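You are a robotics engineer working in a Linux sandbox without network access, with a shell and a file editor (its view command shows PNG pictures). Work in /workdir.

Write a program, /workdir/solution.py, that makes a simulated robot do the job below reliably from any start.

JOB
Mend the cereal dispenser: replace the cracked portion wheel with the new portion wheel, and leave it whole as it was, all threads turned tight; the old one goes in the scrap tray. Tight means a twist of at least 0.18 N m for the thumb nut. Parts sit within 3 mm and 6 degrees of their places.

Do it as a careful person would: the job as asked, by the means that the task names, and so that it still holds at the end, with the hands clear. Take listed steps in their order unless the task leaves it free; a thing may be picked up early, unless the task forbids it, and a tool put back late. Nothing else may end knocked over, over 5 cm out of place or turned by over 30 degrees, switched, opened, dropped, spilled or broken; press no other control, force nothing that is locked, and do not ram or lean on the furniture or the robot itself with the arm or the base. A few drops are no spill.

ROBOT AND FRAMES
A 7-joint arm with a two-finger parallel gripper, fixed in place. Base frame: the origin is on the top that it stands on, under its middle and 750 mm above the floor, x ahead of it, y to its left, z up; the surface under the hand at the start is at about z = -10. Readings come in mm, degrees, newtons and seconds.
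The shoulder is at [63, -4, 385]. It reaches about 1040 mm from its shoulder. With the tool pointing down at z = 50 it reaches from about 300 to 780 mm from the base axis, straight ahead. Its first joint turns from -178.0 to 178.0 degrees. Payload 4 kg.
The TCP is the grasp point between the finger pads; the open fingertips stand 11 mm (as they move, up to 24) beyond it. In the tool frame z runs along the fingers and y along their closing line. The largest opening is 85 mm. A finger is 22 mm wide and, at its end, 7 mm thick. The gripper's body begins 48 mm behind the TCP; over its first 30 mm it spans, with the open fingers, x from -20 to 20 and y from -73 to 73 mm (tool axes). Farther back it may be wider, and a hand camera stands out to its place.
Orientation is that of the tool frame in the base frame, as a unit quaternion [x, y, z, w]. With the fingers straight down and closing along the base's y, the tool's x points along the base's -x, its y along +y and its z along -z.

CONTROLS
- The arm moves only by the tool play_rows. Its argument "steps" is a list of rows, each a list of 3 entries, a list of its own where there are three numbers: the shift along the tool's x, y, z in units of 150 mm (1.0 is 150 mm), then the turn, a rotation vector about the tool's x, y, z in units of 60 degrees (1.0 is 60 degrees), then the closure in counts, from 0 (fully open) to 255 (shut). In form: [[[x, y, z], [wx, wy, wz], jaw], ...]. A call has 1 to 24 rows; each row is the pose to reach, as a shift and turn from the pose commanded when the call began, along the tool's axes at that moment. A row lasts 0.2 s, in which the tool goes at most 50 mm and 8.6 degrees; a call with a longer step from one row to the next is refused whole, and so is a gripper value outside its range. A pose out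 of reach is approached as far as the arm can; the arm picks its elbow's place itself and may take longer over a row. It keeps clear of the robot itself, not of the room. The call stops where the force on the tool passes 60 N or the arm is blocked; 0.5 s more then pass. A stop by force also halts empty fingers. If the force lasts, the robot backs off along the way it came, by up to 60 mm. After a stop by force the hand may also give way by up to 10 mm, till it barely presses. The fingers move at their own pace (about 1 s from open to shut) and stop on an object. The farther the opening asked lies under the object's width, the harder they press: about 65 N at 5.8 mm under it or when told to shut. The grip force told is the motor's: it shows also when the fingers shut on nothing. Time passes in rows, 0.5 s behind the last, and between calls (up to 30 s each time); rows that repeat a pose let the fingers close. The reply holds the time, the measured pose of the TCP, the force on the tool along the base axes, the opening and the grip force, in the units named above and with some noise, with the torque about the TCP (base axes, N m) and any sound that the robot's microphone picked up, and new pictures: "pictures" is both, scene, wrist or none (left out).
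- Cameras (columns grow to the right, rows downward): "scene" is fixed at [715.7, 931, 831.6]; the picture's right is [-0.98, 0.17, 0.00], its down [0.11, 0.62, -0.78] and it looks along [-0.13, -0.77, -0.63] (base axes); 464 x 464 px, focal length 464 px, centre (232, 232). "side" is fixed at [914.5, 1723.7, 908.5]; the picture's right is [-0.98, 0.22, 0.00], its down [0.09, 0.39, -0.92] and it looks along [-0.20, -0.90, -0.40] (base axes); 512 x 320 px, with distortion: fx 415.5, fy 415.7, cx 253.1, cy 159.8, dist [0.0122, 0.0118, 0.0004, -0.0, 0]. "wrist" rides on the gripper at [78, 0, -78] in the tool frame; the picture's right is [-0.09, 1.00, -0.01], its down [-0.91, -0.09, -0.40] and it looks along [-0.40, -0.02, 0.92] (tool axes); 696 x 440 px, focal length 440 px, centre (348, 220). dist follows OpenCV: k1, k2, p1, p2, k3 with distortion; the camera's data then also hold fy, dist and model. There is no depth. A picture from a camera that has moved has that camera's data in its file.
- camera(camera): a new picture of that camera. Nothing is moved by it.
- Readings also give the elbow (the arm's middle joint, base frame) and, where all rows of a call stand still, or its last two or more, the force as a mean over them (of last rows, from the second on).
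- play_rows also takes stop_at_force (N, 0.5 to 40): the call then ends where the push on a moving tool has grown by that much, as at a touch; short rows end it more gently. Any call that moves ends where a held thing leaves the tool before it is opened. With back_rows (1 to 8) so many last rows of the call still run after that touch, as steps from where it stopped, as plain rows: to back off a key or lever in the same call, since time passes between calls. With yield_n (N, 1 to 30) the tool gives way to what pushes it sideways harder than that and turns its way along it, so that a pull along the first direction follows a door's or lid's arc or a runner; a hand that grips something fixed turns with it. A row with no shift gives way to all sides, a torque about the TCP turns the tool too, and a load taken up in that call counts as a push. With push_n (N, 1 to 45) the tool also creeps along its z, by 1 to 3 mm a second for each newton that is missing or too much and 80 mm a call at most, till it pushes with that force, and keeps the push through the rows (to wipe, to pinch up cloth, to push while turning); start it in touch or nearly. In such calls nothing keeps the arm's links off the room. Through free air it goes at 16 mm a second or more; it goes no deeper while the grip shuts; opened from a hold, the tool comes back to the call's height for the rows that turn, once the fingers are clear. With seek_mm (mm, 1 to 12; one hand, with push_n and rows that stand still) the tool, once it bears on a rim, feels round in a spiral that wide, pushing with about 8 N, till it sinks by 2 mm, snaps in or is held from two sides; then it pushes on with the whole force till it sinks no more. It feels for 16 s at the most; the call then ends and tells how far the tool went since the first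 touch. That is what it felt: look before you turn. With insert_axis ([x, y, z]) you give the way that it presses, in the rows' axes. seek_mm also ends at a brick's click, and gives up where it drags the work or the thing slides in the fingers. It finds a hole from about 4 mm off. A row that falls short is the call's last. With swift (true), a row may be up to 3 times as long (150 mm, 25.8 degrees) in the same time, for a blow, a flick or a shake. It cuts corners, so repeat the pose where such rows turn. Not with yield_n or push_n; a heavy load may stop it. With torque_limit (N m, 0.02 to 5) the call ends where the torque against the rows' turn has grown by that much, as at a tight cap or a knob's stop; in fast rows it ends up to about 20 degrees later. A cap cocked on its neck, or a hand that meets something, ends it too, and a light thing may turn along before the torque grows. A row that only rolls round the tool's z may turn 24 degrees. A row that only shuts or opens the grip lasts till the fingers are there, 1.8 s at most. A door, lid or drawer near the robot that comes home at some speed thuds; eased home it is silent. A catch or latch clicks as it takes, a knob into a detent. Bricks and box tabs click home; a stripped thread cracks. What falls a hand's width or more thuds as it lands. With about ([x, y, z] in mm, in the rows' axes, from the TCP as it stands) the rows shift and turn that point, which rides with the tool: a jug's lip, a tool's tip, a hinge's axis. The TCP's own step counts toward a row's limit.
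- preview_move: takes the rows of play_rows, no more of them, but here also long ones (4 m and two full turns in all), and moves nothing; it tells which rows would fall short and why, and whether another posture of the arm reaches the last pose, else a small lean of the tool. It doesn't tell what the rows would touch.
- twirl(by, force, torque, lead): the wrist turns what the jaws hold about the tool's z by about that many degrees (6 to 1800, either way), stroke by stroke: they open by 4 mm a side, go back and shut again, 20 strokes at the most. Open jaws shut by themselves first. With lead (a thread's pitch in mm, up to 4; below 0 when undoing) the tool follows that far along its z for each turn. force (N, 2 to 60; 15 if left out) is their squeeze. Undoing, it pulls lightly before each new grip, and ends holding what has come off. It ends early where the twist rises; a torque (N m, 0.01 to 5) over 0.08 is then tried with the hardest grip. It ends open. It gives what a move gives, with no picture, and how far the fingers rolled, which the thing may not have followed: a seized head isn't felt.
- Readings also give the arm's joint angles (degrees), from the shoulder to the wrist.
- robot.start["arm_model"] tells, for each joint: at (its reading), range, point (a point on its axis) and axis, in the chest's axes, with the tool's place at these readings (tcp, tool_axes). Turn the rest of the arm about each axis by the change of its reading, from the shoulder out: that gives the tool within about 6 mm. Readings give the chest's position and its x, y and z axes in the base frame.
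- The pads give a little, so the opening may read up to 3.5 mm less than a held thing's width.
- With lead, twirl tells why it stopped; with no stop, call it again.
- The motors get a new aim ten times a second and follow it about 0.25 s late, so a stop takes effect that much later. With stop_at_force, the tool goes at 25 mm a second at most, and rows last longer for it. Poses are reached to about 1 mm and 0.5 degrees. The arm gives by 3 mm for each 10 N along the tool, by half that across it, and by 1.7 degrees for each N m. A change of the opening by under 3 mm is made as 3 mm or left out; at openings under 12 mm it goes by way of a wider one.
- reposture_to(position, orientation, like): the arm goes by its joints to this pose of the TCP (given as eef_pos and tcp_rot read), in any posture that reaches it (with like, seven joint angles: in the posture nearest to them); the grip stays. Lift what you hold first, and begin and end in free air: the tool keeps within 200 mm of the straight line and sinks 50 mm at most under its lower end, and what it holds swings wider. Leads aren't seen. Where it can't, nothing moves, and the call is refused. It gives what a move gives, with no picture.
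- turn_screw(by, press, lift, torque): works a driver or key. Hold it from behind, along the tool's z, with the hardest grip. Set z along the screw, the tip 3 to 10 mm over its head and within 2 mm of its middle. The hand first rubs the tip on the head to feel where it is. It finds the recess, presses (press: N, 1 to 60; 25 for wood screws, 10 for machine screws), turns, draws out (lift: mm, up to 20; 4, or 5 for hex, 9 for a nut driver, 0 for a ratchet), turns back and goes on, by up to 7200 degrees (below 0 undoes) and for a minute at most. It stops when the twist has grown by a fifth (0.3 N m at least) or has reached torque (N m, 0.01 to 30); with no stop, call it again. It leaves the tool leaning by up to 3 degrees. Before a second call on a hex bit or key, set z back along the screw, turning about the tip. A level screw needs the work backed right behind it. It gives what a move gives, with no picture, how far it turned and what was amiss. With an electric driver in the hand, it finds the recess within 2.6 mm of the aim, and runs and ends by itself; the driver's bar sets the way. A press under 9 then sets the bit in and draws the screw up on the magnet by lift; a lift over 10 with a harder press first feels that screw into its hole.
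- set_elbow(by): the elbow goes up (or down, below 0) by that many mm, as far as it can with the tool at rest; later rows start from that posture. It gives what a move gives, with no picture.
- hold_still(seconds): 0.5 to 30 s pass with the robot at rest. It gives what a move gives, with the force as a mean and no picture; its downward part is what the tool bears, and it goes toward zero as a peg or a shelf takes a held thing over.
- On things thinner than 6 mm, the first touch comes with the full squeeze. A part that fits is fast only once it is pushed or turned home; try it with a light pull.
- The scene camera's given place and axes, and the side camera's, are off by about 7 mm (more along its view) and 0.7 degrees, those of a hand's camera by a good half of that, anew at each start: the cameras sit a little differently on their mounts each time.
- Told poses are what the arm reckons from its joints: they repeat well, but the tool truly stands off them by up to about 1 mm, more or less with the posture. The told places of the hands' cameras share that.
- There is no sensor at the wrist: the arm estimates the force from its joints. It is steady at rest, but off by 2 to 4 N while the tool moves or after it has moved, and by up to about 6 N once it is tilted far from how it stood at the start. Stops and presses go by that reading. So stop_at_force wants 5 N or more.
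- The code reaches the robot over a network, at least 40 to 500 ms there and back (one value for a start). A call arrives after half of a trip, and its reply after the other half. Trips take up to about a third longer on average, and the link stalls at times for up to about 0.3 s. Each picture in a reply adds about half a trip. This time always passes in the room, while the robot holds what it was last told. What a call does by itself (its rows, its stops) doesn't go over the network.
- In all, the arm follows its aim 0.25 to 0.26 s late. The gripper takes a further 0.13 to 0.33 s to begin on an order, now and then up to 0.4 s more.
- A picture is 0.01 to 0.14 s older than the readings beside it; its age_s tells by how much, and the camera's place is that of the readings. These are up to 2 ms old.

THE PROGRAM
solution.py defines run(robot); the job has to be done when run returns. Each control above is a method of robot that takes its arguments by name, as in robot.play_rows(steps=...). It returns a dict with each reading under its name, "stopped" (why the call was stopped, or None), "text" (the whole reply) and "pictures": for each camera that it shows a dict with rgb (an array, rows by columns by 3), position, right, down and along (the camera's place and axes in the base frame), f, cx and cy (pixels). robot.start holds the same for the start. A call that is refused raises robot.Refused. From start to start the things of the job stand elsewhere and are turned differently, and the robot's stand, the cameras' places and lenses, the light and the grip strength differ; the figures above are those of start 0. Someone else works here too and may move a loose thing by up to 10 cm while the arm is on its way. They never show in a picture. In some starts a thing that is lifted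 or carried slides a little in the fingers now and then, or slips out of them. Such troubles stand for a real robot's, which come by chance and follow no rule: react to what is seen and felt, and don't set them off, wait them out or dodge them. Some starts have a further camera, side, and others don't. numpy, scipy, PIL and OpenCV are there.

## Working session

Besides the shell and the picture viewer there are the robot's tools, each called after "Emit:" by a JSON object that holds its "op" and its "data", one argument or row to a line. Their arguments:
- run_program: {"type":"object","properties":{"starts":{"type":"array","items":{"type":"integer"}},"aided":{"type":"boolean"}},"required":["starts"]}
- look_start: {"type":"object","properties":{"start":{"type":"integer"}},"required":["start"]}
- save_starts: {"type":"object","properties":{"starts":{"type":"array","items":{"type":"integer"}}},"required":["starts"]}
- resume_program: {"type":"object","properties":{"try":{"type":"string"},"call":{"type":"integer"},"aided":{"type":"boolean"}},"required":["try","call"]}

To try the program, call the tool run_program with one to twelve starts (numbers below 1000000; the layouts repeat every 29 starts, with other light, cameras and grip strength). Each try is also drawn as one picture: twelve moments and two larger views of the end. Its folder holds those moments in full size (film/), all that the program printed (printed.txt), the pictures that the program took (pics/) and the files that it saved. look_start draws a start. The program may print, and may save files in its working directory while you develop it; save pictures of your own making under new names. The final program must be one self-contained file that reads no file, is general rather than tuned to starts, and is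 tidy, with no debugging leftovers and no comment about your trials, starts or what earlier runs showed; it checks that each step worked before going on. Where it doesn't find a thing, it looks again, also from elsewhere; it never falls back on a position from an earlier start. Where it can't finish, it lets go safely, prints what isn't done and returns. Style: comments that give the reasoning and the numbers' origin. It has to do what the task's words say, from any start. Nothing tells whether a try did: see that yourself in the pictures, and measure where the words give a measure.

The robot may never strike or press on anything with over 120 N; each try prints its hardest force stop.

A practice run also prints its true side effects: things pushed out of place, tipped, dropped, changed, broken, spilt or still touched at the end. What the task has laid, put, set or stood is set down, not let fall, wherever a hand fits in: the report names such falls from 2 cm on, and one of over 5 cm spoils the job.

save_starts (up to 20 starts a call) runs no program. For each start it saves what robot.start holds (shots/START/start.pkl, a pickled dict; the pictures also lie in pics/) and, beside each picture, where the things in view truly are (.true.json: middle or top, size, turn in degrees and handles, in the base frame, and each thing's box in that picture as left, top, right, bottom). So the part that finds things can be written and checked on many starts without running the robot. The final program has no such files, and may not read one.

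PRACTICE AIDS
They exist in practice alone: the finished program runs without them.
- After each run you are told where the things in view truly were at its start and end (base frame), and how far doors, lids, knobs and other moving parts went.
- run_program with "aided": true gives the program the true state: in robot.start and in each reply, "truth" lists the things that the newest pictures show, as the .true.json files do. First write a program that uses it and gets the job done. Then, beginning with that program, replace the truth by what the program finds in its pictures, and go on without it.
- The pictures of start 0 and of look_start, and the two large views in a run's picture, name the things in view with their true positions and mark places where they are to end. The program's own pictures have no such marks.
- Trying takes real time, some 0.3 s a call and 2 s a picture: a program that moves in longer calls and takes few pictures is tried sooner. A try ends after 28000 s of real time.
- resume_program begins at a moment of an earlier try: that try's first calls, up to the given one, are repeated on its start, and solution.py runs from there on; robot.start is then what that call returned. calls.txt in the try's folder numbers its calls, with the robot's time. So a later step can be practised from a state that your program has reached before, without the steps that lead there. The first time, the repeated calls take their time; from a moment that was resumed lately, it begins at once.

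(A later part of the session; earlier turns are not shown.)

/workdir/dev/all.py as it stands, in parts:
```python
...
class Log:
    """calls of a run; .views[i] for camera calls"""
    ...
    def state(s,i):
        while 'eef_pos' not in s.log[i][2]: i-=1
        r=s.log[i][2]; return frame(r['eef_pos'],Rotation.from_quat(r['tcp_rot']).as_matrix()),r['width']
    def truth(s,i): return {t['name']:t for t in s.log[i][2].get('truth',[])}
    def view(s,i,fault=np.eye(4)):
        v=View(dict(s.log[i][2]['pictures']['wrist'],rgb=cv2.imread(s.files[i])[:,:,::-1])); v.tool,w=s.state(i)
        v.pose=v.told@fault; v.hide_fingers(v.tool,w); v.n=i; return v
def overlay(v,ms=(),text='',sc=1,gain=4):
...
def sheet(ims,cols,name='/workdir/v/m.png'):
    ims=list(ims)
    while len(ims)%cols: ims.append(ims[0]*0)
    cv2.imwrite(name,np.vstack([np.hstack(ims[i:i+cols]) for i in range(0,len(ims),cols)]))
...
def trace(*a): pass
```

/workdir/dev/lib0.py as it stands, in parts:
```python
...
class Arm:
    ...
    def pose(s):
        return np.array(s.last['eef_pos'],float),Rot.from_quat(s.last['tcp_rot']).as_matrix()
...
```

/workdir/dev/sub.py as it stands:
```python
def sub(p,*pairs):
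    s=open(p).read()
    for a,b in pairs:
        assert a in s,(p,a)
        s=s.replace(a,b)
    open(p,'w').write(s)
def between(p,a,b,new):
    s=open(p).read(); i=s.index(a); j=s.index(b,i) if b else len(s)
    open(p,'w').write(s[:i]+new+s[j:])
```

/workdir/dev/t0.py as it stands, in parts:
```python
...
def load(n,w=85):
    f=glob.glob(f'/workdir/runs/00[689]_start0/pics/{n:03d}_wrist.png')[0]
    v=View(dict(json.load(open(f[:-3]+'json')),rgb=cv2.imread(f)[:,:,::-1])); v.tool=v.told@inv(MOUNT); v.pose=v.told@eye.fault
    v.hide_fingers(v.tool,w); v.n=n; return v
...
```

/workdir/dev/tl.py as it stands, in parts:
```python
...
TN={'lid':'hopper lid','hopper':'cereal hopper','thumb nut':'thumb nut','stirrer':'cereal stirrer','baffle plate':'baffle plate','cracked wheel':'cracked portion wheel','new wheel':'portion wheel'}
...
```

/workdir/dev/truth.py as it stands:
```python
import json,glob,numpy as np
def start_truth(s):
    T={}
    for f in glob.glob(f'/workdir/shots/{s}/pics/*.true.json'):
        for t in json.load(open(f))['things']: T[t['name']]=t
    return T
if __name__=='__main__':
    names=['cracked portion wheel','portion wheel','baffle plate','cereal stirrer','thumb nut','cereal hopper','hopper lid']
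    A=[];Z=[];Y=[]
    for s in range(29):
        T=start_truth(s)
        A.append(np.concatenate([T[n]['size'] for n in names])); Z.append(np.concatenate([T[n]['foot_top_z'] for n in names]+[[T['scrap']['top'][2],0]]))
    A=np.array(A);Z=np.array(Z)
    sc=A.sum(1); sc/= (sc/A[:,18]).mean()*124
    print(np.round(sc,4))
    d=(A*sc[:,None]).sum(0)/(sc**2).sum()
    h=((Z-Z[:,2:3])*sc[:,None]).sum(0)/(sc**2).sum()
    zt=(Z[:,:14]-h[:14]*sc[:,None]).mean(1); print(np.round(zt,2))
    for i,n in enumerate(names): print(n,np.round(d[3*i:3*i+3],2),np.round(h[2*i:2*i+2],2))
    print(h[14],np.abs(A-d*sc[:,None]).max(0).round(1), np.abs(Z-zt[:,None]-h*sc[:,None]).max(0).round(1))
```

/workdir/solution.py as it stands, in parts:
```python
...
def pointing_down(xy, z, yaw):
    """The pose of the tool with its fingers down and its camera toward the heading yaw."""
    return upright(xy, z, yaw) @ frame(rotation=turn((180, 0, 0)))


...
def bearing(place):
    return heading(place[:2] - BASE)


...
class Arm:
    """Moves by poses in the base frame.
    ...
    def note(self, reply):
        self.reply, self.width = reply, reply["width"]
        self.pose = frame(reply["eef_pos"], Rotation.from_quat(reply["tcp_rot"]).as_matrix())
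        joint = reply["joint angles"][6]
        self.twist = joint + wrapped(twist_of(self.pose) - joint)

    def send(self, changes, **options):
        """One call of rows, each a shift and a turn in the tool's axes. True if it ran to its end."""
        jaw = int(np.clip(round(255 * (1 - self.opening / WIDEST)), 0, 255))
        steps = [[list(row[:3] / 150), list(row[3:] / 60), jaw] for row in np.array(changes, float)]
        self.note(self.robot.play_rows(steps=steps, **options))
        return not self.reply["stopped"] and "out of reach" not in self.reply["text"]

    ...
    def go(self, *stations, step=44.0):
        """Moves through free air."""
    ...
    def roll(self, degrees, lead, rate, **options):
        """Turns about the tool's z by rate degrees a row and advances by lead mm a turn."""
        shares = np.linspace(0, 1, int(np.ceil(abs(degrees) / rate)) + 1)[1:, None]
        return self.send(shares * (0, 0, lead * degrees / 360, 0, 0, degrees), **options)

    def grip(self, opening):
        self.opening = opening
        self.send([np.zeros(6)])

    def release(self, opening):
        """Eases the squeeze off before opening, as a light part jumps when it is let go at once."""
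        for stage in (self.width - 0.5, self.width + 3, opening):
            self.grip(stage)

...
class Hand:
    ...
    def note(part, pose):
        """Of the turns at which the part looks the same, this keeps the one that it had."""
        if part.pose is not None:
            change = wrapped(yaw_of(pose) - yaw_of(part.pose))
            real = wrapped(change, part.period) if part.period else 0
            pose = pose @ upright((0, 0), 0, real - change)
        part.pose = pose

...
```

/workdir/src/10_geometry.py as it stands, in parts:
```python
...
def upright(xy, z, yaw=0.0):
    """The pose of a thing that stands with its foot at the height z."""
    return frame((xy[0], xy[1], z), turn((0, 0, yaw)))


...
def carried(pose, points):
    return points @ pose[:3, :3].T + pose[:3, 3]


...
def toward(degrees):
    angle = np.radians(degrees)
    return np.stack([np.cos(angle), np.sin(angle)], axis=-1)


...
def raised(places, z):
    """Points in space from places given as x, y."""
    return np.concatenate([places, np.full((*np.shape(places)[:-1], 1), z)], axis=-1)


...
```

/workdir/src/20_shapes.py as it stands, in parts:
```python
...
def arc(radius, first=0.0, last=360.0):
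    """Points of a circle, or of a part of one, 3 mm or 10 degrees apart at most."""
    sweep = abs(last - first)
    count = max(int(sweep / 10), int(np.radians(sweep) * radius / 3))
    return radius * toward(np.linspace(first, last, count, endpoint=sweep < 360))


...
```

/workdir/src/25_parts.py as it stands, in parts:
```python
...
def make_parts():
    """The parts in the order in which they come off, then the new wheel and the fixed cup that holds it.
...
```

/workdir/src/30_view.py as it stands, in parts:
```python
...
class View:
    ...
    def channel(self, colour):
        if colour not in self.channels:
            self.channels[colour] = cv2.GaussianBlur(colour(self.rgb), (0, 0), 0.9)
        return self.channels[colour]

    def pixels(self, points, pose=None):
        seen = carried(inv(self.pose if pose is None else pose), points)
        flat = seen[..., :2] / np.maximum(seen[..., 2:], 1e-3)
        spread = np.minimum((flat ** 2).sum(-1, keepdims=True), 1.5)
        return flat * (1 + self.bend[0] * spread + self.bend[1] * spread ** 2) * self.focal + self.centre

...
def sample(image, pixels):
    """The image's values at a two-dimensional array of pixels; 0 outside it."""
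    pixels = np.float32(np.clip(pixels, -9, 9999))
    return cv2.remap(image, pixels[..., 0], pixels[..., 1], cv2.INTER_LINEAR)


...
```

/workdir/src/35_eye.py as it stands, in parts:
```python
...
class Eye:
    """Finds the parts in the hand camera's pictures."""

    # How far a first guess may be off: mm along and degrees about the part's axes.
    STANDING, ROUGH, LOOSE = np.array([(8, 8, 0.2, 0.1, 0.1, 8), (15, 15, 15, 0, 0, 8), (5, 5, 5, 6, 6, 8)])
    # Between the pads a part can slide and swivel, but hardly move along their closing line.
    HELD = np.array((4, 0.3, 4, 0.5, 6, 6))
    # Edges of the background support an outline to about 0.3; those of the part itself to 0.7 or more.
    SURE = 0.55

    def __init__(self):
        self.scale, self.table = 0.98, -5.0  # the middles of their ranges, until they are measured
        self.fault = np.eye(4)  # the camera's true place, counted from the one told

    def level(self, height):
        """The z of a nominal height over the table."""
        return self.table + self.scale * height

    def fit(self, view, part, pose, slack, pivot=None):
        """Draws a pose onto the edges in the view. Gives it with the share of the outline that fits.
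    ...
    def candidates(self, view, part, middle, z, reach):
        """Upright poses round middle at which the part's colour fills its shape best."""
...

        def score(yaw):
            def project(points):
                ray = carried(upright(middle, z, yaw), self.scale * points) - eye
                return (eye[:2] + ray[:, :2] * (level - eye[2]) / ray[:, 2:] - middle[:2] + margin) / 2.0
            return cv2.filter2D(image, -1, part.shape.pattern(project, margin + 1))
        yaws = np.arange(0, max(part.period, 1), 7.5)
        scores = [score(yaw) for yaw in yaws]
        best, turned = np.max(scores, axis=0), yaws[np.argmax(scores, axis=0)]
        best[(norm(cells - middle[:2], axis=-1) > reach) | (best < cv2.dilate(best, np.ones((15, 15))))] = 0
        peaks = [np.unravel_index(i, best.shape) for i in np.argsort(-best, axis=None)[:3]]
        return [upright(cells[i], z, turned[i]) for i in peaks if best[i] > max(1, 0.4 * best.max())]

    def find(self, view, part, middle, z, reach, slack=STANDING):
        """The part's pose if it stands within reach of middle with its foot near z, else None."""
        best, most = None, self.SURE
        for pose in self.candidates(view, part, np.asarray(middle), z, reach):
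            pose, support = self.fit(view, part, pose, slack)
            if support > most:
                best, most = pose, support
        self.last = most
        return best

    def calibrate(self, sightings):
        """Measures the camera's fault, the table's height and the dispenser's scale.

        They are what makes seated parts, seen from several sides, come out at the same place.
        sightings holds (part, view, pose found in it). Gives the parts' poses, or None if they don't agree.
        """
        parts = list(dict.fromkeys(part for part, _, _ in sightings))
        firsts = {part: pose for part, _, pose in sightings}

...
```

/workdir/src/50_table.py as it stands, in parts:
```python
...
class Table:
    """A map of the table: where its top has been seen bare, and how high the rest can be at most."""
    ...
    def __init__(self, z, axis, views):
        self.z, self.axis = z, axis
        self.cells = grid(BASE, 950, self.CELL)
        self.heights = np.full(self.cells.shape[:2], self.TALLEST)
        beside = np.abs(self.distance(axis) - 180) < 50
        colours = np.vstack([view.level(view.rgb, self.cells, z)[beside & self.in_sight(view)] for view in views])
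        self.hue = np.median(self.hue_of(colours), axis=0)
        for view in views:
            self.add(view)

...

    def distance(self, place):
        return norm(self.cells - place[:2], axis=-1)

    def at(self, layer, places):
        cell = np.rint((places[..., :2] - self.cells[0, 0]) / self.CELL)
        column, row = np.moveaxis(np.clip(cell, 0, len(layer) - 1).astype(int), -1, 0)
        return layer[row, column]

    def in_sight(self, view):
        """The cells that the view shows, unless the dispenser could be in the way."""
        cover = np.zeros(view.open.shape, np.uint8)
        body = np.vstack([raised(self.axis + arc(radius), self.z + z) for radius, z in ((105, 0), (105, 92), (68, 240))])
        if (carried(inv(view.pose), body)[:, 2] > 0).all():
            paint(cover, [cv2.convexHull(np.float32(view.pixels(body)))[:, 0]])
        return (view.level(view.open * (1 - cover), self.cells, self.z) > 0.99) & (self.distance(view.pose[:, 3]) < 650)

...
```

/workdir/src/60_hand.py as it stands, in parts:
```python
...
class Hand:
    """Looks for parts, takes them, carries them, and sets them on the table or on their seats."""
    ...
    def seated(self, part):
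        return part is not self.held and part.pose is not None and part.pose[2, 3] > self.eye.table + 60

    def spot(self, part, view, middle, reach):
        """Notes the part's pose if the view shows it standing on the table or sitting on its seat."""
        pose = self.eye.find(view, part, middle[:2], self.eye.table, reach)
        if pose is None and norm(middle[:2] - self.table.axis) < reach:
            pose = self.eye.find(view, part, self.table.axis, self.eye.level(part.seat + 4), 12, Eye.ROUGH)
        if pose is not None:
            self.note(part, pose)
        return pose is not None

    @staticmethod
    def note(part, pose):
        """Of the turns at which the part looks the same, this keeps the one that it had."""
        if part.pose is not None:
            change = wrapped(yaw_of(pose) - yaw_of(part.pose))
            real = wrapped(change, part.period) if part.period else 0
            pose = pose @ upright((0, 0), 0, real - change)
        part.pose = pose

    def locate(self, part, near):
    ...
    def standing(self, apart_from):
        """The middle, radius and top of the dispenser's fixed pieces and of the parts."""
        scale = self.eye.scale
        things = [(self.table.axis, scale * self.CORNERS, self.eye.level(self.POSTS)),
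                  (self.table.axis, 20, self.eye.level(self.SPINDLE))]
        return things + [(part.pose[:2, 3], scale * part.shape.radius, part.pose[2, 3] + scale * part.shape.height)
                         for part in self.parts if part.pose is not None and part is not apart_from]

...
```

```bash
cd /workdir && cat > dev/x1.py <<'EOF'

def run(robot):
    arm = Arm(robot); arm.opening = 41.2
    def yaw():
        return [t['yaw'] for t in arm.reply.get('truth', []) if t['name'] == 'thumb nut']
    def steps(n, d, lim):
        out = []
        for i in range(n):
            arm.send([(0, 0, 0, 0, 0, d)] * 3)
            out.append('%.1f:%.2f%s' % (arm.twist, arm.reply['torque'][2], yaw()))
            if abs(arm.reply['torque'][2]) > lim: break
        print(' '.join(out), arm.width)
    arm.roll(-135, 0, 23); arm.go(pointing_down((568.3, 118.7), 185.8, bearing(np.array((568.3, 118.7))) + arm.twist))
    arm.grip(0); print(arm.width, arm.reply['text'][:600])
    steps(5, 2.4, 0.6)
    steps(24, 0.5, 0.62)
    arm.release(41); print(yaw()); arm.grip(0); print(yaw(), arm.reply['torque'])
    steps(24, -0.25, 3)
EOF
cat src/*.py dev/x1.py > solution.py
```

```text
(no output)
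```

Emit:
{"op": "resume_program", "data": {
  "try": "019_start39",
  "call": 278,
  "aided": true
}}

```text
start 39: the program ran to its end; ended at 714 s after 60 calls; force stops 0; side effects: cd nut is still touched; picture: runs/020_start39/film.png
truly, at the start (base frame, mm): portion wheel middle [400.0, 62.0, 23.0], turned -95.0 degrees; baffle plate middle [573.0, 111.0, 122.0], turned -145.0 degrees; cereal stirrer middle [560.0, 113.0, 148.0], turned -145.0 degrees; cereal hopper middle [568.0, 118.0, 171.0], turned -145.0 degrees; hopper lid middle [568.0, 118.0, 234.0], turned -145.0 degrees; thumb nut middle [568.0, 118.0, 166.0], turned -145.0 degrees; cracked portion wheel middle [568.0, 118.0, 112.0], turned -145.0 degrees; scrap top [436.0, -149.0, 1.0], turned -158.0 degrees
truly, at the end (base frame, mm): portion wheel middle [569.0, 118.0, 112.0], turned -151.0 degrees; baffle plate middle [574.0, 111.0, 122.0], turned -145.0 degrees; cereal stirrer middle [560.0, 114.0, 148.0], turned -153.0 degrees; cereal hopper middle [489.0, 330.0, 52.0], turned -176.0 degrees; hopper lid middle [361.0, 209.0, 14.0], turned -125.0 degrees; thumb nut middle [568.0, 118.0, 166.0], turned -74.0 degrees; cracked portion wheel middle [436.0, -152.0, 27.0], turned 60.0 degrees; scrap top [436.0, -149.0, 1.0], turned -158.0 degrees; scrap tray middle [436.0, -149.0, 13.0], turned -158.0 degrees; leaflet middle [994.0, 70.0, 127.0], turned -134.0 degrees
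31.5 time: 636.7
eef_pos: [567.9, 119.0, 186.2]
tcp_rot: [0.995, 0.097, -0.001, 0.003]
force: [0.8, 2.4, 0.9]
mean force: [0.42, 2.78, 0.51]
torque: [-0.56, -0.09, -0.07]
width: 31.5
grasp_force: 40.6
joint angles: [-2.7, 45.6, -27.5, 87.1, 24.5, 53.6, -21.4]
elbow: [358.1, -19.9, 682.0]
joints allow a turn about the tool's z of: [220.0, -220.0]
chest position: [0.1, -0.1, 384.9]
chest axes: [[1.0, 0.0, 0.0], [0.0, 1.0, 0.0], [0.0, 0.0, 1.0]]
-4.2:-0.08[-60.0] -6.6:-0.05[-62.0] -8.9:0.03[-64.0] -11.4:0.16[-66.0] -13.5:0.13[-68.0] 31.5
-14.4:0.12[-69.0] -14.7:0.14[-69.0] -15.1:0.16[-70.0] -15.6:0.15[-70.0] -16.1:0.13[-70.0] -16.6:0.14[-71.0] -17.1:0.17[-71.0] -17.6:0.13[-71.0] -18.1:0.16[-72.0] -18.7:0.09[-72.0] -19.2:0.03[-72.0] -19.9:-0.02[-73.0] -20.2:0.05[-73.0] -20.7:-0.01[-73.0] -21.1:-0.05[-74.0] -21.7:0.12[-74.0] -21.8:0.12[-74.0] -22.0:0.35[-74.0] -22.5:0.48[-74.0] -23.1:0.53[-74.0] -23.5:0.44[-74.0] -23.8:0.39[-74.0] -24.2:0.39[-74.0] -24.7:0.37[-74.0] 31.2
[-74.0]
[-74.0] [-0.51, 0.27, -0.05]
-25.8:-0.03[-74.0] -25.3:-0.22[-74.0] -25.3:-0.15[-74.0] -25.1:-0.21[-74.0] -24.6:-0.24[-74.0] -24.4:-0.13[-74.0] -24.2:-0.19[-74.0] -24.0:-0.20[-74.0] -23.6:-0.28[-74.0] -23.5:-0.25[-74.0] -23.4:-0.21[-74.0] -23.0:-0.29[-74.0] -23.0:-0.24[-74.0] -22.5:-0.24[-74.0] -22.4:-0.19[-74.0] -22.1:-0.18[-74.0] -21.9:-0.12[-74.0] -21.6:-0.19[-74.0] -21.5:-0.12[-74.0] -21.1:-0.15[-74.0] -21.0:-0.07[-74.0] -20.6:-0.16[-74.0] -20.5:-0.11[-74.0] -20.2:-0.26[-74.0] 31.2
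```

```bash
cd /workdir && cat > dev/x1.py <<'EOF'

def run(robot):
    arm = Arm(robot); arm.opening = 41.2; axis = np.array((568.3, 118.7))
    def yaw():
        return [int(t['yaw']) for t in arm.reply.get('truth', []) if t['name'] == 'thumb nut']
    def steps(n, d, lim):
        out = []
        for i in range(n):
            arm.send([(0, 0, 0, 0, 0, d)] * 3)
            out.append('%.1f:%.2f%s' % (arm.twist, arm.reply['torque'][2], yaw()))
            if abs(arm.reply['torque'][2]) > lim: break
        print(' '.join(out), arm.width)
    arm.roll(-135, 0, 23); arm.go(pointing_down(axis, 185.8, bearing(axis) + arm.twist))
    for k in range(2):
        arm.note(robot.twirl(by=90, force=15, torque=0.3, lead=1.25))
        print([l for l in arm.reply['text'].split('\n') if not l.startswith(('chest', 'elbow', 'joint', 'tcp', 'eef'))], yaw(), arm.twist)
    arm.opening = 41.2
    arm.go(pointing_down(axis, 185.8, bearing(axis) - 19))
    arm.grip(0); print(yaw(), arm.reply['torque'], arm.width)
    steps(24, -0.5, 3)
EOF
cat src/*.py dev/x1.py > solution.py
```

```text
(no output)
```

Emit:
{"op": "resume_program", "data": {
  "try": "019_start39",
  "call": 278,
  "aided": true
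}}

```text
start 39: the program ran to its end; ended at 697 s after 30 calls; force stops 0; side effects: cd nut is still touched; picture: runs/021_start39/film.png
truly, at the start (base frame, mm): portion wheel middle [400.0, 62.0, 23.0], turned -95.0 degrees; baffle plate middle [573.0, 111.0, 122.0], turned -145.0 degrees; cereal stirrer middle [560.0, 113.0, 148.0], turned -145.0 degrees; cereal hopper middle [568.0, 118.0, 171.0], turned -145.0 degrees; hopper lid middle [568.0, 118.0, 234.0], turned -145.0 degrees; thumb nut middle [568.0, 118.0, 166.0], turned -145.0 degrees; cracked portion wheel middle [568.0, 118.0, 112.0], turned -145.0 degrees; scrap top [436.0, -149.0, 1.0], turned -158.0 degrees
truly, at the end (base frame, mm): portion wheel middle [569.0, 118.0, 112.0], turned -151.0 degrees; baffle plate middle [574.0, 111.0, 122.0], turned -145.0 degrees; cereal stirrer middle [560.0, 114.0, 148.0], turned -153.0 degrees; cereal hopper middle [489.0, 330.0, 52.0], turned -176.0 degrees; hopper lid middle [361.0, 209.0, 14.0], turned -125.0 degrees; thumb nut middle [568.0, 118.0, 166.0], turned -62.0 degrees; cracked portion wheel middle [436.0, -152.0, 27.0], turned 60.0 degrees; scrap top [436.0, -149.0, 1.0], turned -158.0 degrees; scrap tray middle [436.0, -149.0, 13.0], turned -158.0 degrees; leaflet middle [994.0, 70.0, 127.0], turned -134.0 degrees
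['time: 648.5', 'force: [0.7, 1.7, -1.8]', 'mean force: [0.49, 1.59, -1.87]', 'torque: [-0.24, 0.09, -0.07]', 'width: 46.0', 'grasp_force: 0.1', 'fingers rolled: 11.0', 'strokes: 2', 'stopped: the twist at the wrist rose to the torque asked for'] [-74] -21.56824533505558
['time: 661.3', 'force: [0.9, 1.7, 0.5]', 'mean force: [1.0, 1.85, 0.45]', 'torque: [-0.22, 0.14, -0.04]', 'width: 46.5', 'grasp_force: 0.0', 'fingers rolled: 2.0', 'strokes: 2', 'stopped: the twist at the wrist rose to the torque asked for'] [-74] -22.72349630963088
[-74] [-0.14, -0.18, -0.17] 31.5
-18.6:-0.22[-74] -18.4:-0.21[-74] -17.5:-0.09[-73] -17.4:-0.09[-73] -16.6:-0.38[-72] -16.2:-0.33[-72] -15.9:-0.32[-71] -15.1:-0.27[-70] -14.8:-0.31[-70] -14.3:-0.23[-70] -13.8:-0.24[-69] -13.0:-0.34[-68] -12.8:-0.33[-68] -12.3:-0.35[-68] -11.5:-0.32[-67] -11.3:-0.34[-67] -10.6:-0.36[-66] -10.3:-0.23[-66] -9.6:-0.15[-65] -9.4:-0.19[-65] -8.8:-0.23[-64] -8.3:-0.20[-64] -7.9:-0.27[-63] -7.2:-0.35[-62] 31.5
```

```bash
cd /workdir && cat > dev/t_tray.py <<'EOF'
exec(open('/workdir/dev/all.py').read())
ims=[]
for d,ids in (('019_start37',(149,)),('019_start41',None),('019_start44',None)):
    L=Log(d); TR=pickle.load(open(L.d+'/trace.pkl','rb'))
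    if ids is None:
        i0=[t[0] for t in TR if t[1]=='down' and t[2]=='cracked wheel'][0]
    else: i0=ids[0]-1
    for i in [i for i in L.idx if i>i0][:2]:
        v=L.view(i); r=v.channel(red)/(10-v.channel(dark))
        ims.append(overlay(v,text=d+' %d'%i,sc=.5))
        ims.append(cv2.resize(cv2.applyColorMap(np.uint8(np.clip(r/.8,0,1)*255),cv2.COLORMAP_JET),None,fx=.5,fy=.5))
sheet(ims,4)
EOF
python3 dev/t_tray.py
```

```text
(no output)
```

View /workdir/v/m.png

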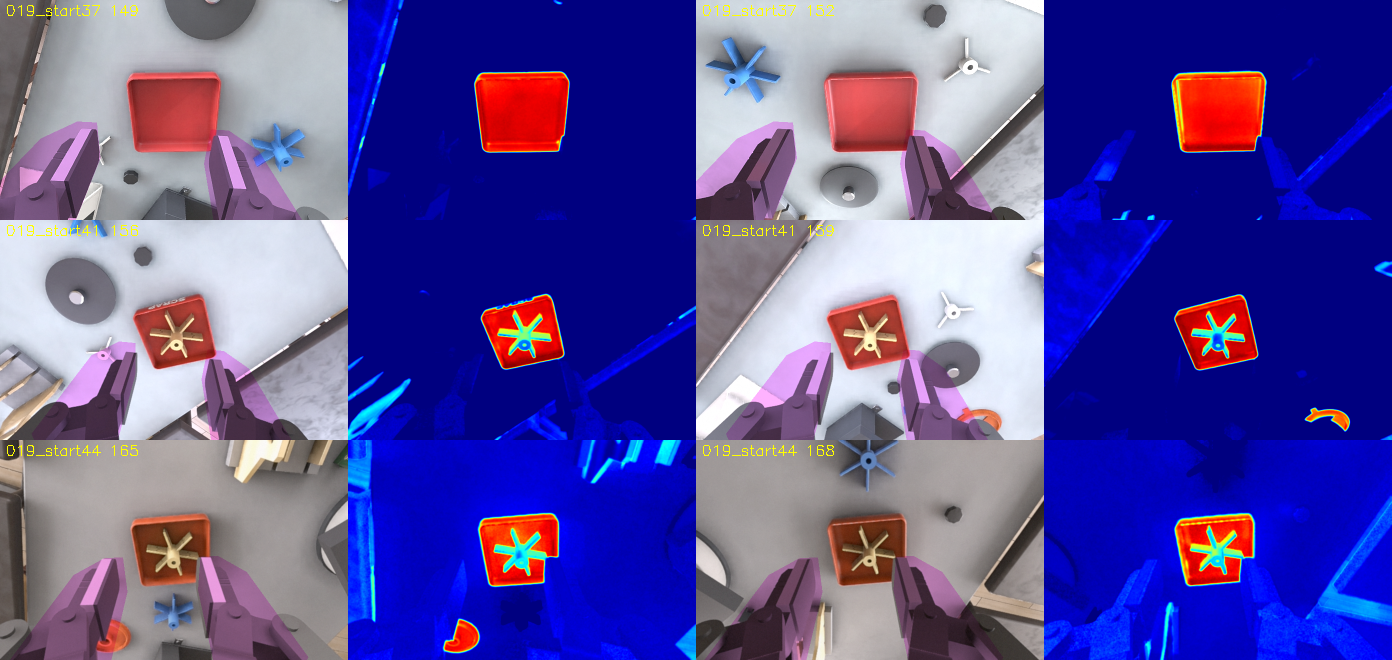

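```bash
cd /workdir && cat runs/019_start40/crash.txt | tail -14; python3 dev/tl.py 019_start40 134 138; python3 dev/tl.py 019_start45 -t | grep -n "stirr" | head -40; python3 dev/tl.py 019_start41 298 312;  python3 dev/tl.py 019_start44 213 217; python3 dev/tl.py 019_start44 238 262
```

```text
  File "solution.py", line 603, in follow
    if not self.send([np.r_[row[:3, 3], turn_of(row)] for row in rows], **options):
           ~~~~~~~~~^^^^^^^^^^^^^^^^^^^^^^^^^^^^^^^^^^^^^^^^^^^^^^^^^^^^^^^^^^^^^^
  File "solution.py", line 597, in send
    self.note(self.robot.play_rows(steps=steps, **options))
              ~~~~~~~~~~~~~~~~~~~~^^^^^^^^^^^^^^^^^^^^^^^^
  File "solution.py", line 1351, in call
    r = getattr(s._r, name)(**kw)
           ~~~~~~~~~~~~^^
Refused: row 11 steps farther than a row can; nothing moved
019_start40 [ 0.96 -2.99]
134 t292 10 471.5 -43.5 196.9 tw2 w 45.2 g0 F-2 -2 3 Tz -0.16 
135 t293 3 471.3 -44.6 166.3 tw2 w 45.2 g0 F-4 -1 4 Tz -0.1 
136 t295 7 stop_a=7.0 471.9 -43.8 137.9 tw2 w 45.2 g0 F1 -1 3 Tz -0.23 
137 t296 1 471.8 -43.7 137.8 tw2 w 23.2 g46 F1 -1 4 Tz -0.29  cracked port 471 -43 foot 84 y-34 t0
    137 gripped cracked wheel (471.6 -43.5 83.5 y26.0 t0.0)
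138 t301 20 stop_a=25 472.3 -43.5 227.4 tw2 w 23.2 g46 F-1 -1 -1 Tz -0.23  cracked port 472 -43 foot 173 y-34 t0
21:    48 yaws stirrer [51.85 51.82 51.86]
31:    111 gripped stirrer (231.0 417.7 143.6 y51.8 t0.0)
32:    115 down stirrer (265.2 229.9 0.5 y-90.2 t0.1) 0.499
53:    266 trouble the stirrer is nowhere to be seen
54:    316 trouble the stirrer is nowhere to be seen
55:    354 trouble the fingers do not get round the stirrer
56:    391 trouble the fingers do not get round the stirrer
57:    431 trouble the fingers do not get round the stirrer
019_start41 [ 1.   -9.01]
298 t763 18 620.2 -4.1 140.3 tw41 w 46.0 g0 F-2 -1 1 Tz -0.01 
299 t765 7 stop_a=7.0 619.6 -3.1 111.2 tw40 w 46.0 g0 F-1 -1 0 Tz -0.08 
300 PIC 350_ 
301 t766 3 620.6 -4.4 76.0 tw40 w 46.0 g0 F-0 1 1 Tz -0.11 
302 t768 7 stop_a=7.0 620.7 -5.7 46.9 tw40 w 46.0 g0 F-0 1 2 Tz -0.12 
303 PIC 353_ 
304 t770 1 620.7 -5.9 47.5 tw40 w 24.0 g54 F-0 1 2 Tz -0.15  cracked port 623 -4 foot -5 y-110 t0
    304 gripped cracked wheel (620.8 -6.2 -8.7 y10.0 t0.1)
305 t771 2 stop_a=25 620.3 -5.1 55.2 tw40 w 24.0 g54 F0 0 -0 Tz -0.23  cracked port 622 -3 foot 2 y-110 t0
306 t773 14 620.8 -6.1 168.8 tw40 w 0.0 g40 F-1 0 1 Tz -0.04 row 4: the held thing left th cracked port 624 -6 foot -5 y-119 t0 cross divide 247 -182 foot -4 y-140 t0
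    306 trouble the arm did not arrive: stopped in row 4: the held thing left the tool; the commanded pose is now the measured one
307 t774 1 620.8 -6.2 168.9 tw40 w 0.0 g44 F-1 1 -0 Tz -0.16 
308 t775 1 620.8 -6.2 168.7 tw40 w 1.9 g0 F-1 1 -0 Tz -0.16 
309 t776 1 620.8 -6.2 168.7 tw40 w 12.0 g0 F-1 1 -0 Tz -0.16 
310 t779 12 stop_a=25 620.7 -6.6 218.9 tw40 w 12.0 g0 F-0 1 1 Tz -0.22 
311 t782 12 609.7 123.6 293.5 tw77 w 12.0 g0 F-1 2 2 Tz -0.07 
312 PIC 362_ 
019_start44 [ 0.95 -8.88]
213 t488 1 -354.0 430.3 294.8 tw76 w 44.9 g0 F-0 -1 0 Tz 0.18 
214 t490 1 -354.0 430.3 294.8 tw76 w 48.1 g0 F-0 -1 0 Tz 0.19 
215 t491 1 -354.0 430.3 294.8 tw76 w 56.8 g0 F-0 -0 0 Tz 0.19 
216 t493 12 stop_a=25 -354.6 431.4 310.5 tw76 w 56.8 g0 F0 -0 -1 Tz -0.08 
217 t498 22 365.1 379.0 300.6 tw21 w 44.9 g0 F0 0 -1 Tz -0.02 
019_start44 [ 0.95 -8.88]
238 t537 8 stop_a=7.0 339.8 -230.2 105.8 tw-41 w 44.9 g0 F1 0 -0 Tz 0.22 
239 PIC 281_ 
240 t538 3 337.5 -228.1 72.8 tw-41 w 44.9 g0 F1 -1 1 Tz 0.1 
241 t540 7 stop_a=7.0 337.6 -228.5 46.3 tw-42 w 44.9 g0 F0 -1 0 Tz 0.08 
242 PIC 284_ 
243 t542 4 339.4 -229.8 104.9 tw-41 w 44.9 g0 F2 -2 -1 Tz 0.0 
244 t545 12 262.1 -351.7 294.5 tw-69 w 44.9 g0 F2 -1 -0 Tz 0.09 
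245 PIC 287_ 
246 t549 12 340.0 -228.6 139.1 tw-41 w 44.9 g0 F-0 -2 -1 Tz 0.21 
247 t551 8 stop_a=7.0 339.7 -229.7 105.0 tw-42 w 44.9 g0 F0 -2 1 Tz 0.23 
248 PIC 290_ 
249 t552 3 337.0 -228.3 73.6 tw-41 w 44.9 g0 F1 -0 0 Tz 0.13 
250 t555 7 stop_a=7.0 337.5 -228.7 45.3 tw-41 w 44.9 g0 F1 -0 1 Tz 0.13 
251 PIC 294_ 
252 t557 5 339.8 -228.8 105.5 tw-41 w 44.9 g0 F2 -2 -2 Tz 0.05 
253 t560 12 263.7 -352.3 295.1 tw-69 w 44.9 g0 F1 -1 -0 Tz 0.01 
254 PIC 297_ 
255 t563 12 339.6 -228.9 138.2 tw-41 w 44.9 g0 F1 -0 0 Tz 0.04 
256 t566 8 stop_a=7.0 339.7 -229.0 105.4 tw-41 w 44.9 g0 F1 -1 1 Tz 0.21 
257 PIC 300_ 
258 t567 3 338.0 -228.2 73.4 tw-42 w 44.9 g0 F0 -0 1 Tz 0.05 
259 t569 7 stop_a=7.0 337.8 -229.2 45.2 tw-42 w 44.9 g0 F1 -0 0 Tz 0.15 
260 PIC 303_ 
261 t571 5 340.2 -229.4 105.8 tw-41 w 44.9 g0 F0 -1 -1 Tz 0.04 
262 t574 12 262.9 -351.4 294.3 tw-69 w 44.9 g0 F1 1 -1 Tz -0.01 
```

```bash
cd /workdir && cat > dev/pics.py <<'EOF'
"""pics.py run i j k ... : contact sheet"""
exec(open('/workdir/dev/all.py').read())
L=Log(sys.argv[1]); ids=[min(L.idx,key=lambda j:abs(j-int(a))) for a in sys.argv[2:]]
sc=1 if len(ids)<=4 else .66 if len(ids)<=9 else .5
sheet([overlay(L.view(i),text='%d'%i,sc=sc) for i in ids],2 if len(ids)<=4 else 3 if len(ids)<=9 else 4)
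EOF
python3 dev/tl.py 019_start45 210 228 | cut -c1-140;  python3 dev/tl.py 019_start45 322 336 | cut -c1-140
```

```text
019_start45 [ 1.01 -0.11]
210 PIC 250_ 
211 t457 11 266.0 229.6 84.4 tw-109 w 46.8 g0 F-1 -0 2 Tz 0.06  cereal stirr 204 229 foot 0 y-95 t0
212 PIC 252_ 
213 t460 7 204.7 243.7 84.1 tw-125 w 46.8 g0 F-1 -0 3 Tz 0.04 
214 PIC 254_ 
215 t461 3 204.8 238.5 52.7 tw-124 w 46.8 g0 F-1 0 3 Tz 0.04 
216 t463 5 stop_a=7.0 204.8 238.9 34.9 tw-124 w 46.8 g0 F-0 1 3 Tz -0.02 
217 PIC 257_ 
218 t465 4 205.2 242.3 84.1 tw-124 w 46.8 g0 F-1 0 0 Tz -0.09 
219 t468 11 272.8 194.5 330.3 tw-73 w 46.8 g0 F-2 1 1 Tz 0.01 
220 PIC 261_ 
221 t474 22 164.1 279.6 330.3 tw49 w 46.8 g0 F0 1 2 Tz 0.0 
222 t476 7 137.3 291.3 330.8 tw74 w 46.8 g0 F0 -1 2 Tz -0.02 
223 PIC 264_ 
224 t479 9 265.1 278.7 330.0 tw76 w 46.8 g0 F-2 1 2 Tz -0.08 
225 PIC 266_ 
226 t483 11 37.0 345.3 331.9 tw76 w 46.8 g0 F-0 -0 1 Tz 0.03 
227 PIC 268_ 
228 t488 16 397.3 82.8 328.7 tw76 w 46.8 g0 F-2 1 1 Tz -0.12 
019_start45 [ 1.01 -0.11]
322 PIC 370_ 
323 t706 22 287.7 666.3 197.7 tw50 w 46.8 g0 F-1 1 1 Tz -0.02 
324 t709 3 287.1 666.8 145.9 tw50 w 46.8 g0 F-2 -0 2 Tz 0.12 
325 t712 14 stop_a=7.0 288.0 665.6 84.1 tw50 w 46.8 g0 F-1 1 3 Tz 0.06 
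326 PIC 374_ 
327 t716 12 203.9 660.8 331.5 tw83 w 46.8 g0 F-1 -0 2 Tz 0.08 
328 PIC 376_ 
329 t721 21 315.8 647.0 167.6 tw-29 w 46.8 g0 F-0 1 3 Tz 0.03 
330 t726 19 stop_a=7.0 315.0 647.3 83.8 tw-29 w 46.8 g0 F-1 1 3 Tz 0.01  cross divide 641 950 foot 5 y70 t0
331 PIC 380_ 
332 t730 15 380.8 593.3 331.3 tw-83 w 46.8 g0 F-1 1 1 Tz 0.04 
333 PIC 382_ 
334 t735 20 288.9 658.5 168.1 tw23 w 46.8 g0 F-1 0 2 Tz 0.01 
335 t740 19 stop_a=7.0 290.7 657.0 84.1 tw23 w 46.8 g0 F-1 1 3 Tz -0.03  cross divide 588 969 foot 5 y70 t0
336 PIC 385_ 
```

```bash
cd /workdir && python3 dev/pics.py 019_start45 212 214 217 220 223 322
```

```text
(no output)
```

View /workdir/v/m.png

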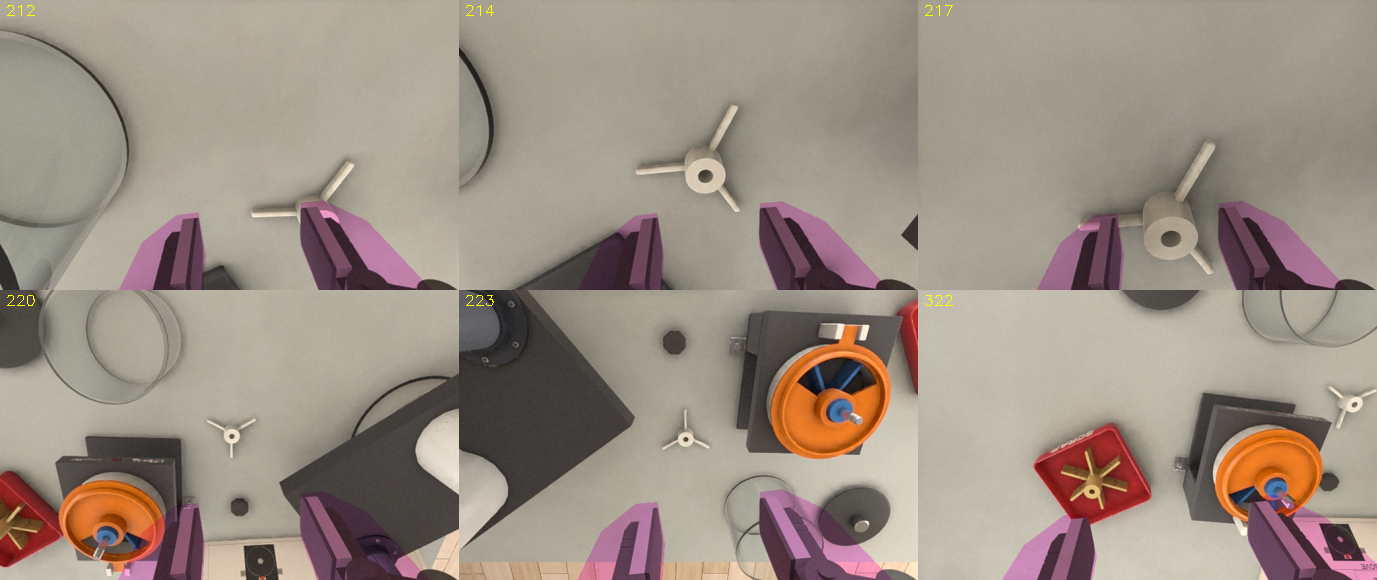

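```bash
cd /workdir && cat > dev/t_far.py <<'EOF'
"""far search test: t_far.py runs..."""
exec(open('/workdir/dev/tl.py').read().split("if __name__")[0])
import collections,time
def setup(L,TR,i):
    h=Hand.__new__(Hand); h.eye=Eye(); *h.parts,cup=make_parts(); h.held=None
    c=[t for t in TR if t[1]=='centre' and t[0]<=i][-1]; h.eye.scale,h.eye.table,h.eye.fault=c[3:6]
    if not hasattr(L,'table'):
        i0=[t for t in TR if t[1]=='centre'][0][0]
        L.table=Table(c[4],c[2],[L.view(j,c[5]) for j in L.idx if 0<j<=i0])
        L.table.tray=[t for t in TR if t[1]=='survey'][0][3]
    h.table=L.table
    T={}
    for j in range(i+1): T.update(L.truth(j))
    for p in h.parts:
        t=T.get(TN[p.name])
        if t is None: continue
        xy=np.array(t['centre'][:2]); yaw=t['yaw']
        if p.name=='baffle plate': xy=xy-8.7*h.eye.scale*toward(yaw+90)
        if p.name=='stirrer': xy=xy-10*h.eye.scale*toward(yaw)
        p.pose=upright(xy,t['foot_top_z'][0],yaw)
    return h
if __name__=='__main__':
    S=collections.defaultdict(collections.Counter); ims=[]; t0=time.time()
    only=[a[1:] for a in sys.argv[1:] if a[0]=='+']
    for d in sorted(sum([glob.glob('/workdir/runs/%s*'%a) for a in sys.argv[1:] if a[0]!='+'],[])):
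        L=Log(d.split('/')[-1]); TR=pickle.load(open(L.d+'/trace.pkl','rb'))
        dn=[t[0] for t in TR if t[1]=='down']
        if len(dn)<5: continue
        ids=[i for i in L.idx if i>dn[4] and L.state(i)[0][2,3]>270]
        for i in ids[:12]:
            h=setup(L,TR,i); v=L.view(i,h.eye.fault)
            e,a=v.pose[:3,3],v.pose[:3,2]; mid=(e+a*(h.eye.table-e[2])/a[2])[:2]
            for p in h.parts:
                if p.pose is None or h.seated(p) or (only and not any(o in p.name for o in only)): continue
                true=p.pose; p.pose=None
                ring=carried(true,raised(arc(p.shape.radius*.9),p.shape.height*.7))
                vis=sample(v.open,v.pixels(ring)[None]).mean()>.95 and norm(true[:2,3]-mid)<250 and h.table.at(h.table.in_sight(v),ring).mean()>.7
                ok=h.spot(p,v,mid,260)
                res='right' if ok and norm((p.pose-true)[:2,3])<8 else 'FALSE' if ok else 'MISS' if vis else 'absent'
                S[p.name][res]+=1
                if res.isupper():
                    ims.append(overlay(v,[(p,p.pose if ok else true,h.eye.scale)],'%s %d %s %s %.2f'%(d[-2:],i,p.name,res,h.eye.fit(v,p,p.pose if ok else true,Eye.STANDING/3)[1]),.5,1))
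                p.pose=true
    for k,c in S.items(): print(k,dict(c))
    print('%.0f s'%(time.time()-t0))
    if ims: sheet(ims[::(len(ims)+15)//16],4)
EOF
python3 dev/t_far.py 019
```

```text
lid {'absent': 43, 'right': 14, 'FALSE': 1}
hopper {'absent': 44, 'right': 12}
thumb nut {'right': 23, 'absent': 25, 'FALSE': 6, 'MISS': 1}
stirrer {'absent': 33, 'MISS': 8, 'FALSE': 7, 'right': 7}
baffle plate {'absent': 37, 'right': 8}
new wheel {'right': 20, 'absent': 25}
cracked wheel {'right': 15, 'absent': 26}
77 s
```

View /workdir/v/m.png

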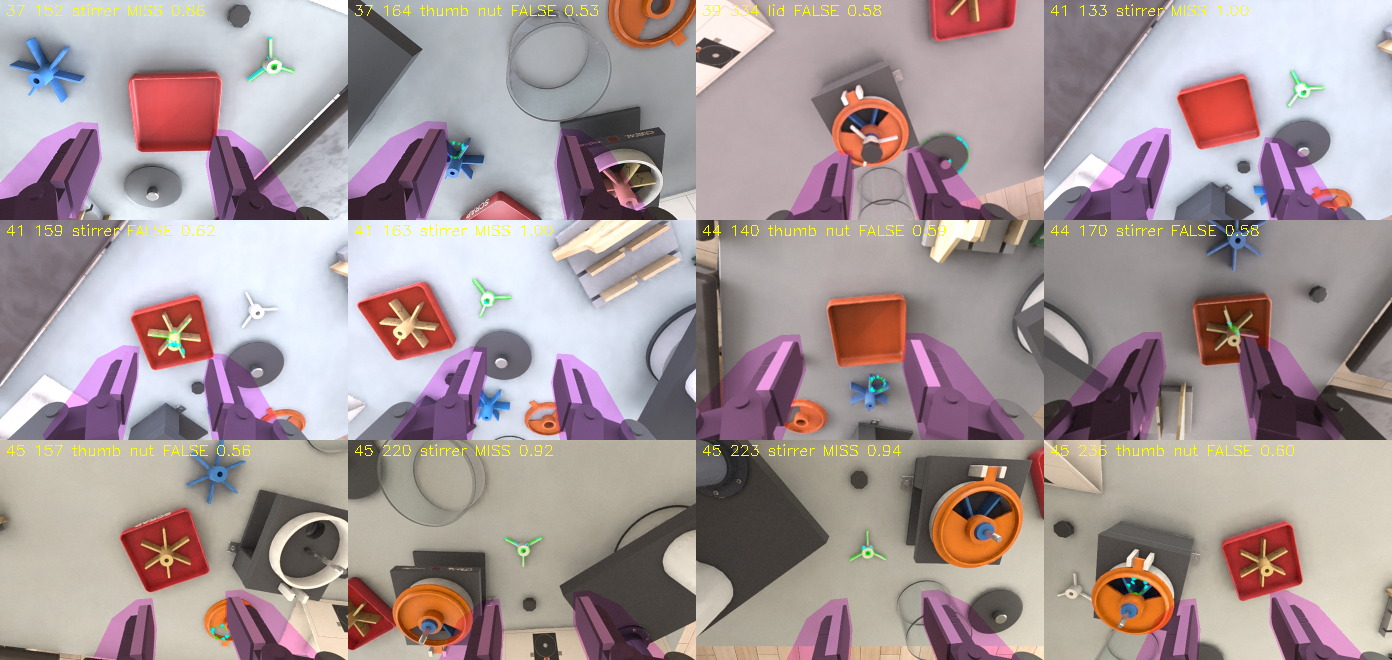

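```bash
cd /workdir && cat > /tmp/e.py <<'EOF'
exec(open('dev/sub.py').read())
between('src/35_eye.py','        def score(yaw):','    def calibrate(','''        def score(yaw):
            """A correlation from -1 to 1, so that a pale part counts as much as bold clutter."""
            def project(points):
                ray = carried(upright(middle, z, yaw), self.scale * points) - eye
                return (eye[:2] + ray[:, :2] * (level - eye[2]) / ray[:, 2:] - middle[:2] + margin) / 2.0
            pattern = part.shape.pattern(project, margin + 1) / 2
            mean, square = (cv2.filter2D(image ** power, -1, np.abs(pattern)) for power in (1, 2))
            return cv2.filter2D(image, -1, pattern) / np.sqrt(square - mean ** 2 + self.GRAIN ** 2)
        yaws = np.arange(0, max(part.period, 1), 7.5)
        scores = [score(yaw) for yaw in yaws]
        best, turned = np.max(scores, axis=0), yaws[np.argmax(scores, axis=0)]
        best[(norm(cells - middle[:2], axis=-1) > reach) | (best < cv2.dilate(best, np.ones((15, 15))))] = 0
        peaks = [np.unravel_index(i, best.shape) for i in np.argsort(-best, axis=None)[:5]]
        return [upright(cells[i], z, turned[i]) for i in peaks if best[i] > max(0.1, 0.5 * best.max())]

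    def finds(self, view, part, middle, z, reach, slack=STANDING):
        """The poses within reach of middle, with the foot near z, at which the part shows; the best first."""
        fits = [self.fit(view, part, pose, slack) for pose in self.candidates(view, part, middle, z, reach)]
        self.last = max([support for _, support in fits], default=0)
        return [pose for pose, support in sorted(fits, key=lambda fit: -fit[1]) if support > self.SURE]

    def find(self, *where):
        return next(iter(self.finds(*where)), None)

''')
sub('src/35_eye.py',('''    SURE = 0.55
''','''    SURE = 0.55
    GRAIN = 5.0  # grey levels by which a plain surface varies
'''))
between('src/60_hand.py','    def spot(','    @staticmethod\n    def note','''    def spot(self, part, view, middle, reach):
        """Notes the part's pose if the view shows it standing at a free place or sitting on the dispenser."""
        eye, axis = self.eye, self.table.axis
        poses = []
        for pose in eye.finds(view, part, middle, self.table.ground(middle), reach):
            place = pose[:2, 3]
            if all(norm(place - other) > 0.7 * radius + 10 for other, radius, _ in self.standing(part)):
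                poses.append(pose)
        if not poses and norm(middle - axis) < reach:
            poses = [pose for pose in eye.finds(view, part, axis, eye.level(part.seat), 12, Eye.ROUGH)
                     if norm((pose - part.home)[:3, 3]) < 15]
        if poses:
            self.note(part, poses[0])
        return bool(poses)

''')
sub('src/50_table.py',('''        self.z, self.axis = z, axis
''','''        self.z, self.axis, self.tray = z, axis, None
'''),('''    def distance(self, place):''','''    def ground(self, place):
        """The level on which a thing at that place stands; the tray's floor is 5 mm thick."""
        return self.z + 5 * (self.tray is not None and norm(place - self.tray) < 70)

    def distance(self, place):'''))
EOF
python3 /tmp/e.py && python3 dev/t_far.py 019
```

```text
lid {'absent': 42, 'right': 15, 'FALSE': 1}
hopper {'absent': 44, 'right': 12}
thumb nut {'right': 25, 'absent': 28, 'FALSE': 2}
stirrer {'absent': 36, 'MISS': 3, 'right': 14, 'FALSE': 2}
baffle plate {'absent': 37, 'right': 8}
new wheel {'right': 20, 'absent': 25}
cracked wheel {'right': 16, 'absent': 25}
133 s
```

View /workdir/v/m.png

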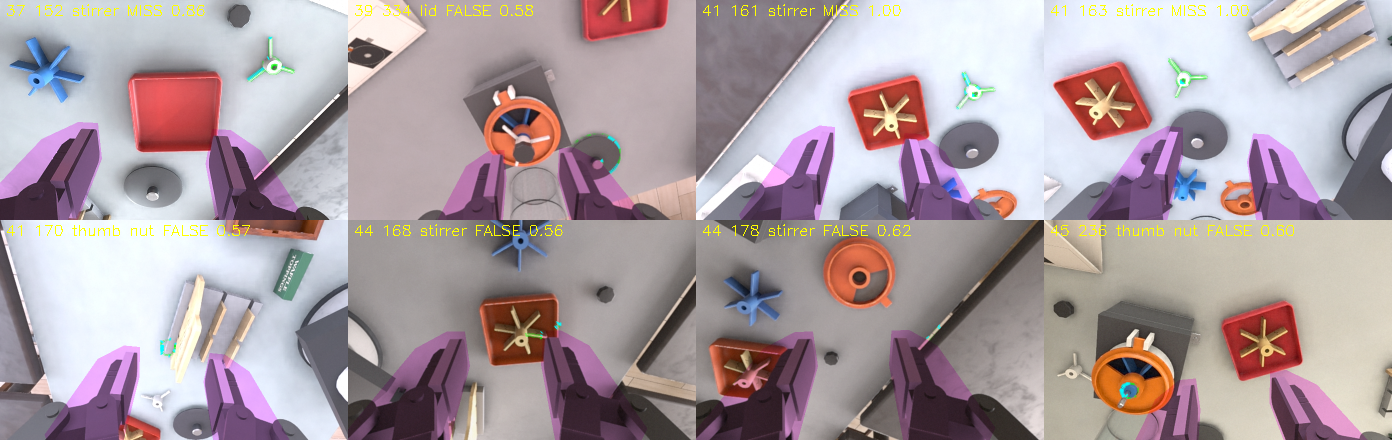

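```bash
cd /workdir && cat > /tmp/t.py <<'EOF'
src=open('/workdir/dev/t_far.py').read().split("if __name__=='__main__':")
exec("if __name__=='__main__':".join(src[:-1]))
import inspect
s=open('/workdir/src/35_eye.py').read().replace("[:5]]\n        return [upright(cells[i], z, turned[i]) for i in peaks if best[i] > max(0.1, 0.5 * best.max())]","[:60]]\n        return [(upright(cells[i], z, turned[i]),best[i]) for i in peaks]")
exec(s)
for d,ids in (('019_start37',(152,)),('019_start41',(133,159,161,163)),('019_start45',(214,217,220,223))):
    L=Log(d); TR=pickle.load(open(L.d+'/trace.pkl','rb'))
    for i in ids:
        h=setup(L,TR,i); v=L.view(i,h.eye.fault); p=h.parts[3]
        e,a=v.pose[:3,3],v.pose[:3,2]; mid=(e+a*(h.eye.table-e[2])/a[2])[:2]
        c=h.eye.candidates(v,p,mid,h.eye.table,260)
        r=[k for k,(q,b) in enumerate(c) if norm((q-p.pose)[:2,3])<12]
        print(d,i,r,[round(float(c[k][1]),2) for k in r],[round(float(b),2) for q,b in c[:6]],[round(h.eye.fit(v,p,c[k][0],Eye.STANDING)[1],2) for k in r])
EOF
python3 /tmp/t.py
```

```text
019_start37 152 [26] [0.34] [0.46, 0.43, 0.43, 0.41, 0.41, 0.4] [np.float64(0.86)]
019_start41 133 [1] [0.43] [0.43, 0.43, 0.42, 0.41, 0.4, 0.39] [np.float64(1.0)]
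019_start41 159 [2] [0.4] [0.66, 0.4, 0.4, 0.39, 0.39, 0.38] [np.float64(1.0)]
019_start41 161 [20] [0.32] [0.66, 0.45, 0.42, 0.4, 0.4, 0.4] [np.float64(1.0)]
019_start41 163 [12] [0.36] [0.57, 0.45, 0.44, 0.42, 0.41, 0.41] [np.float64(1.0)]
019_start45 214 [5] [0.33] [0.39, 0.38, 0.37, 0.34, 0.34, 0.33] [np.float64(0.78)]
019_start45 217 [] [] [0.42, 0.33, 0.32, 0.3, 0.29, 0.27] []
019_start45 220 [1] [0.41] [0.47, 0.41, 0.4, 0.39, 0.39, 0.38] [np.float64(0.92)]
019_start45 223 [2] [0.42] [0.46, 0.45, 0.42, 0.39, 0.39, 0.38] [np.float64(0.94)]
```

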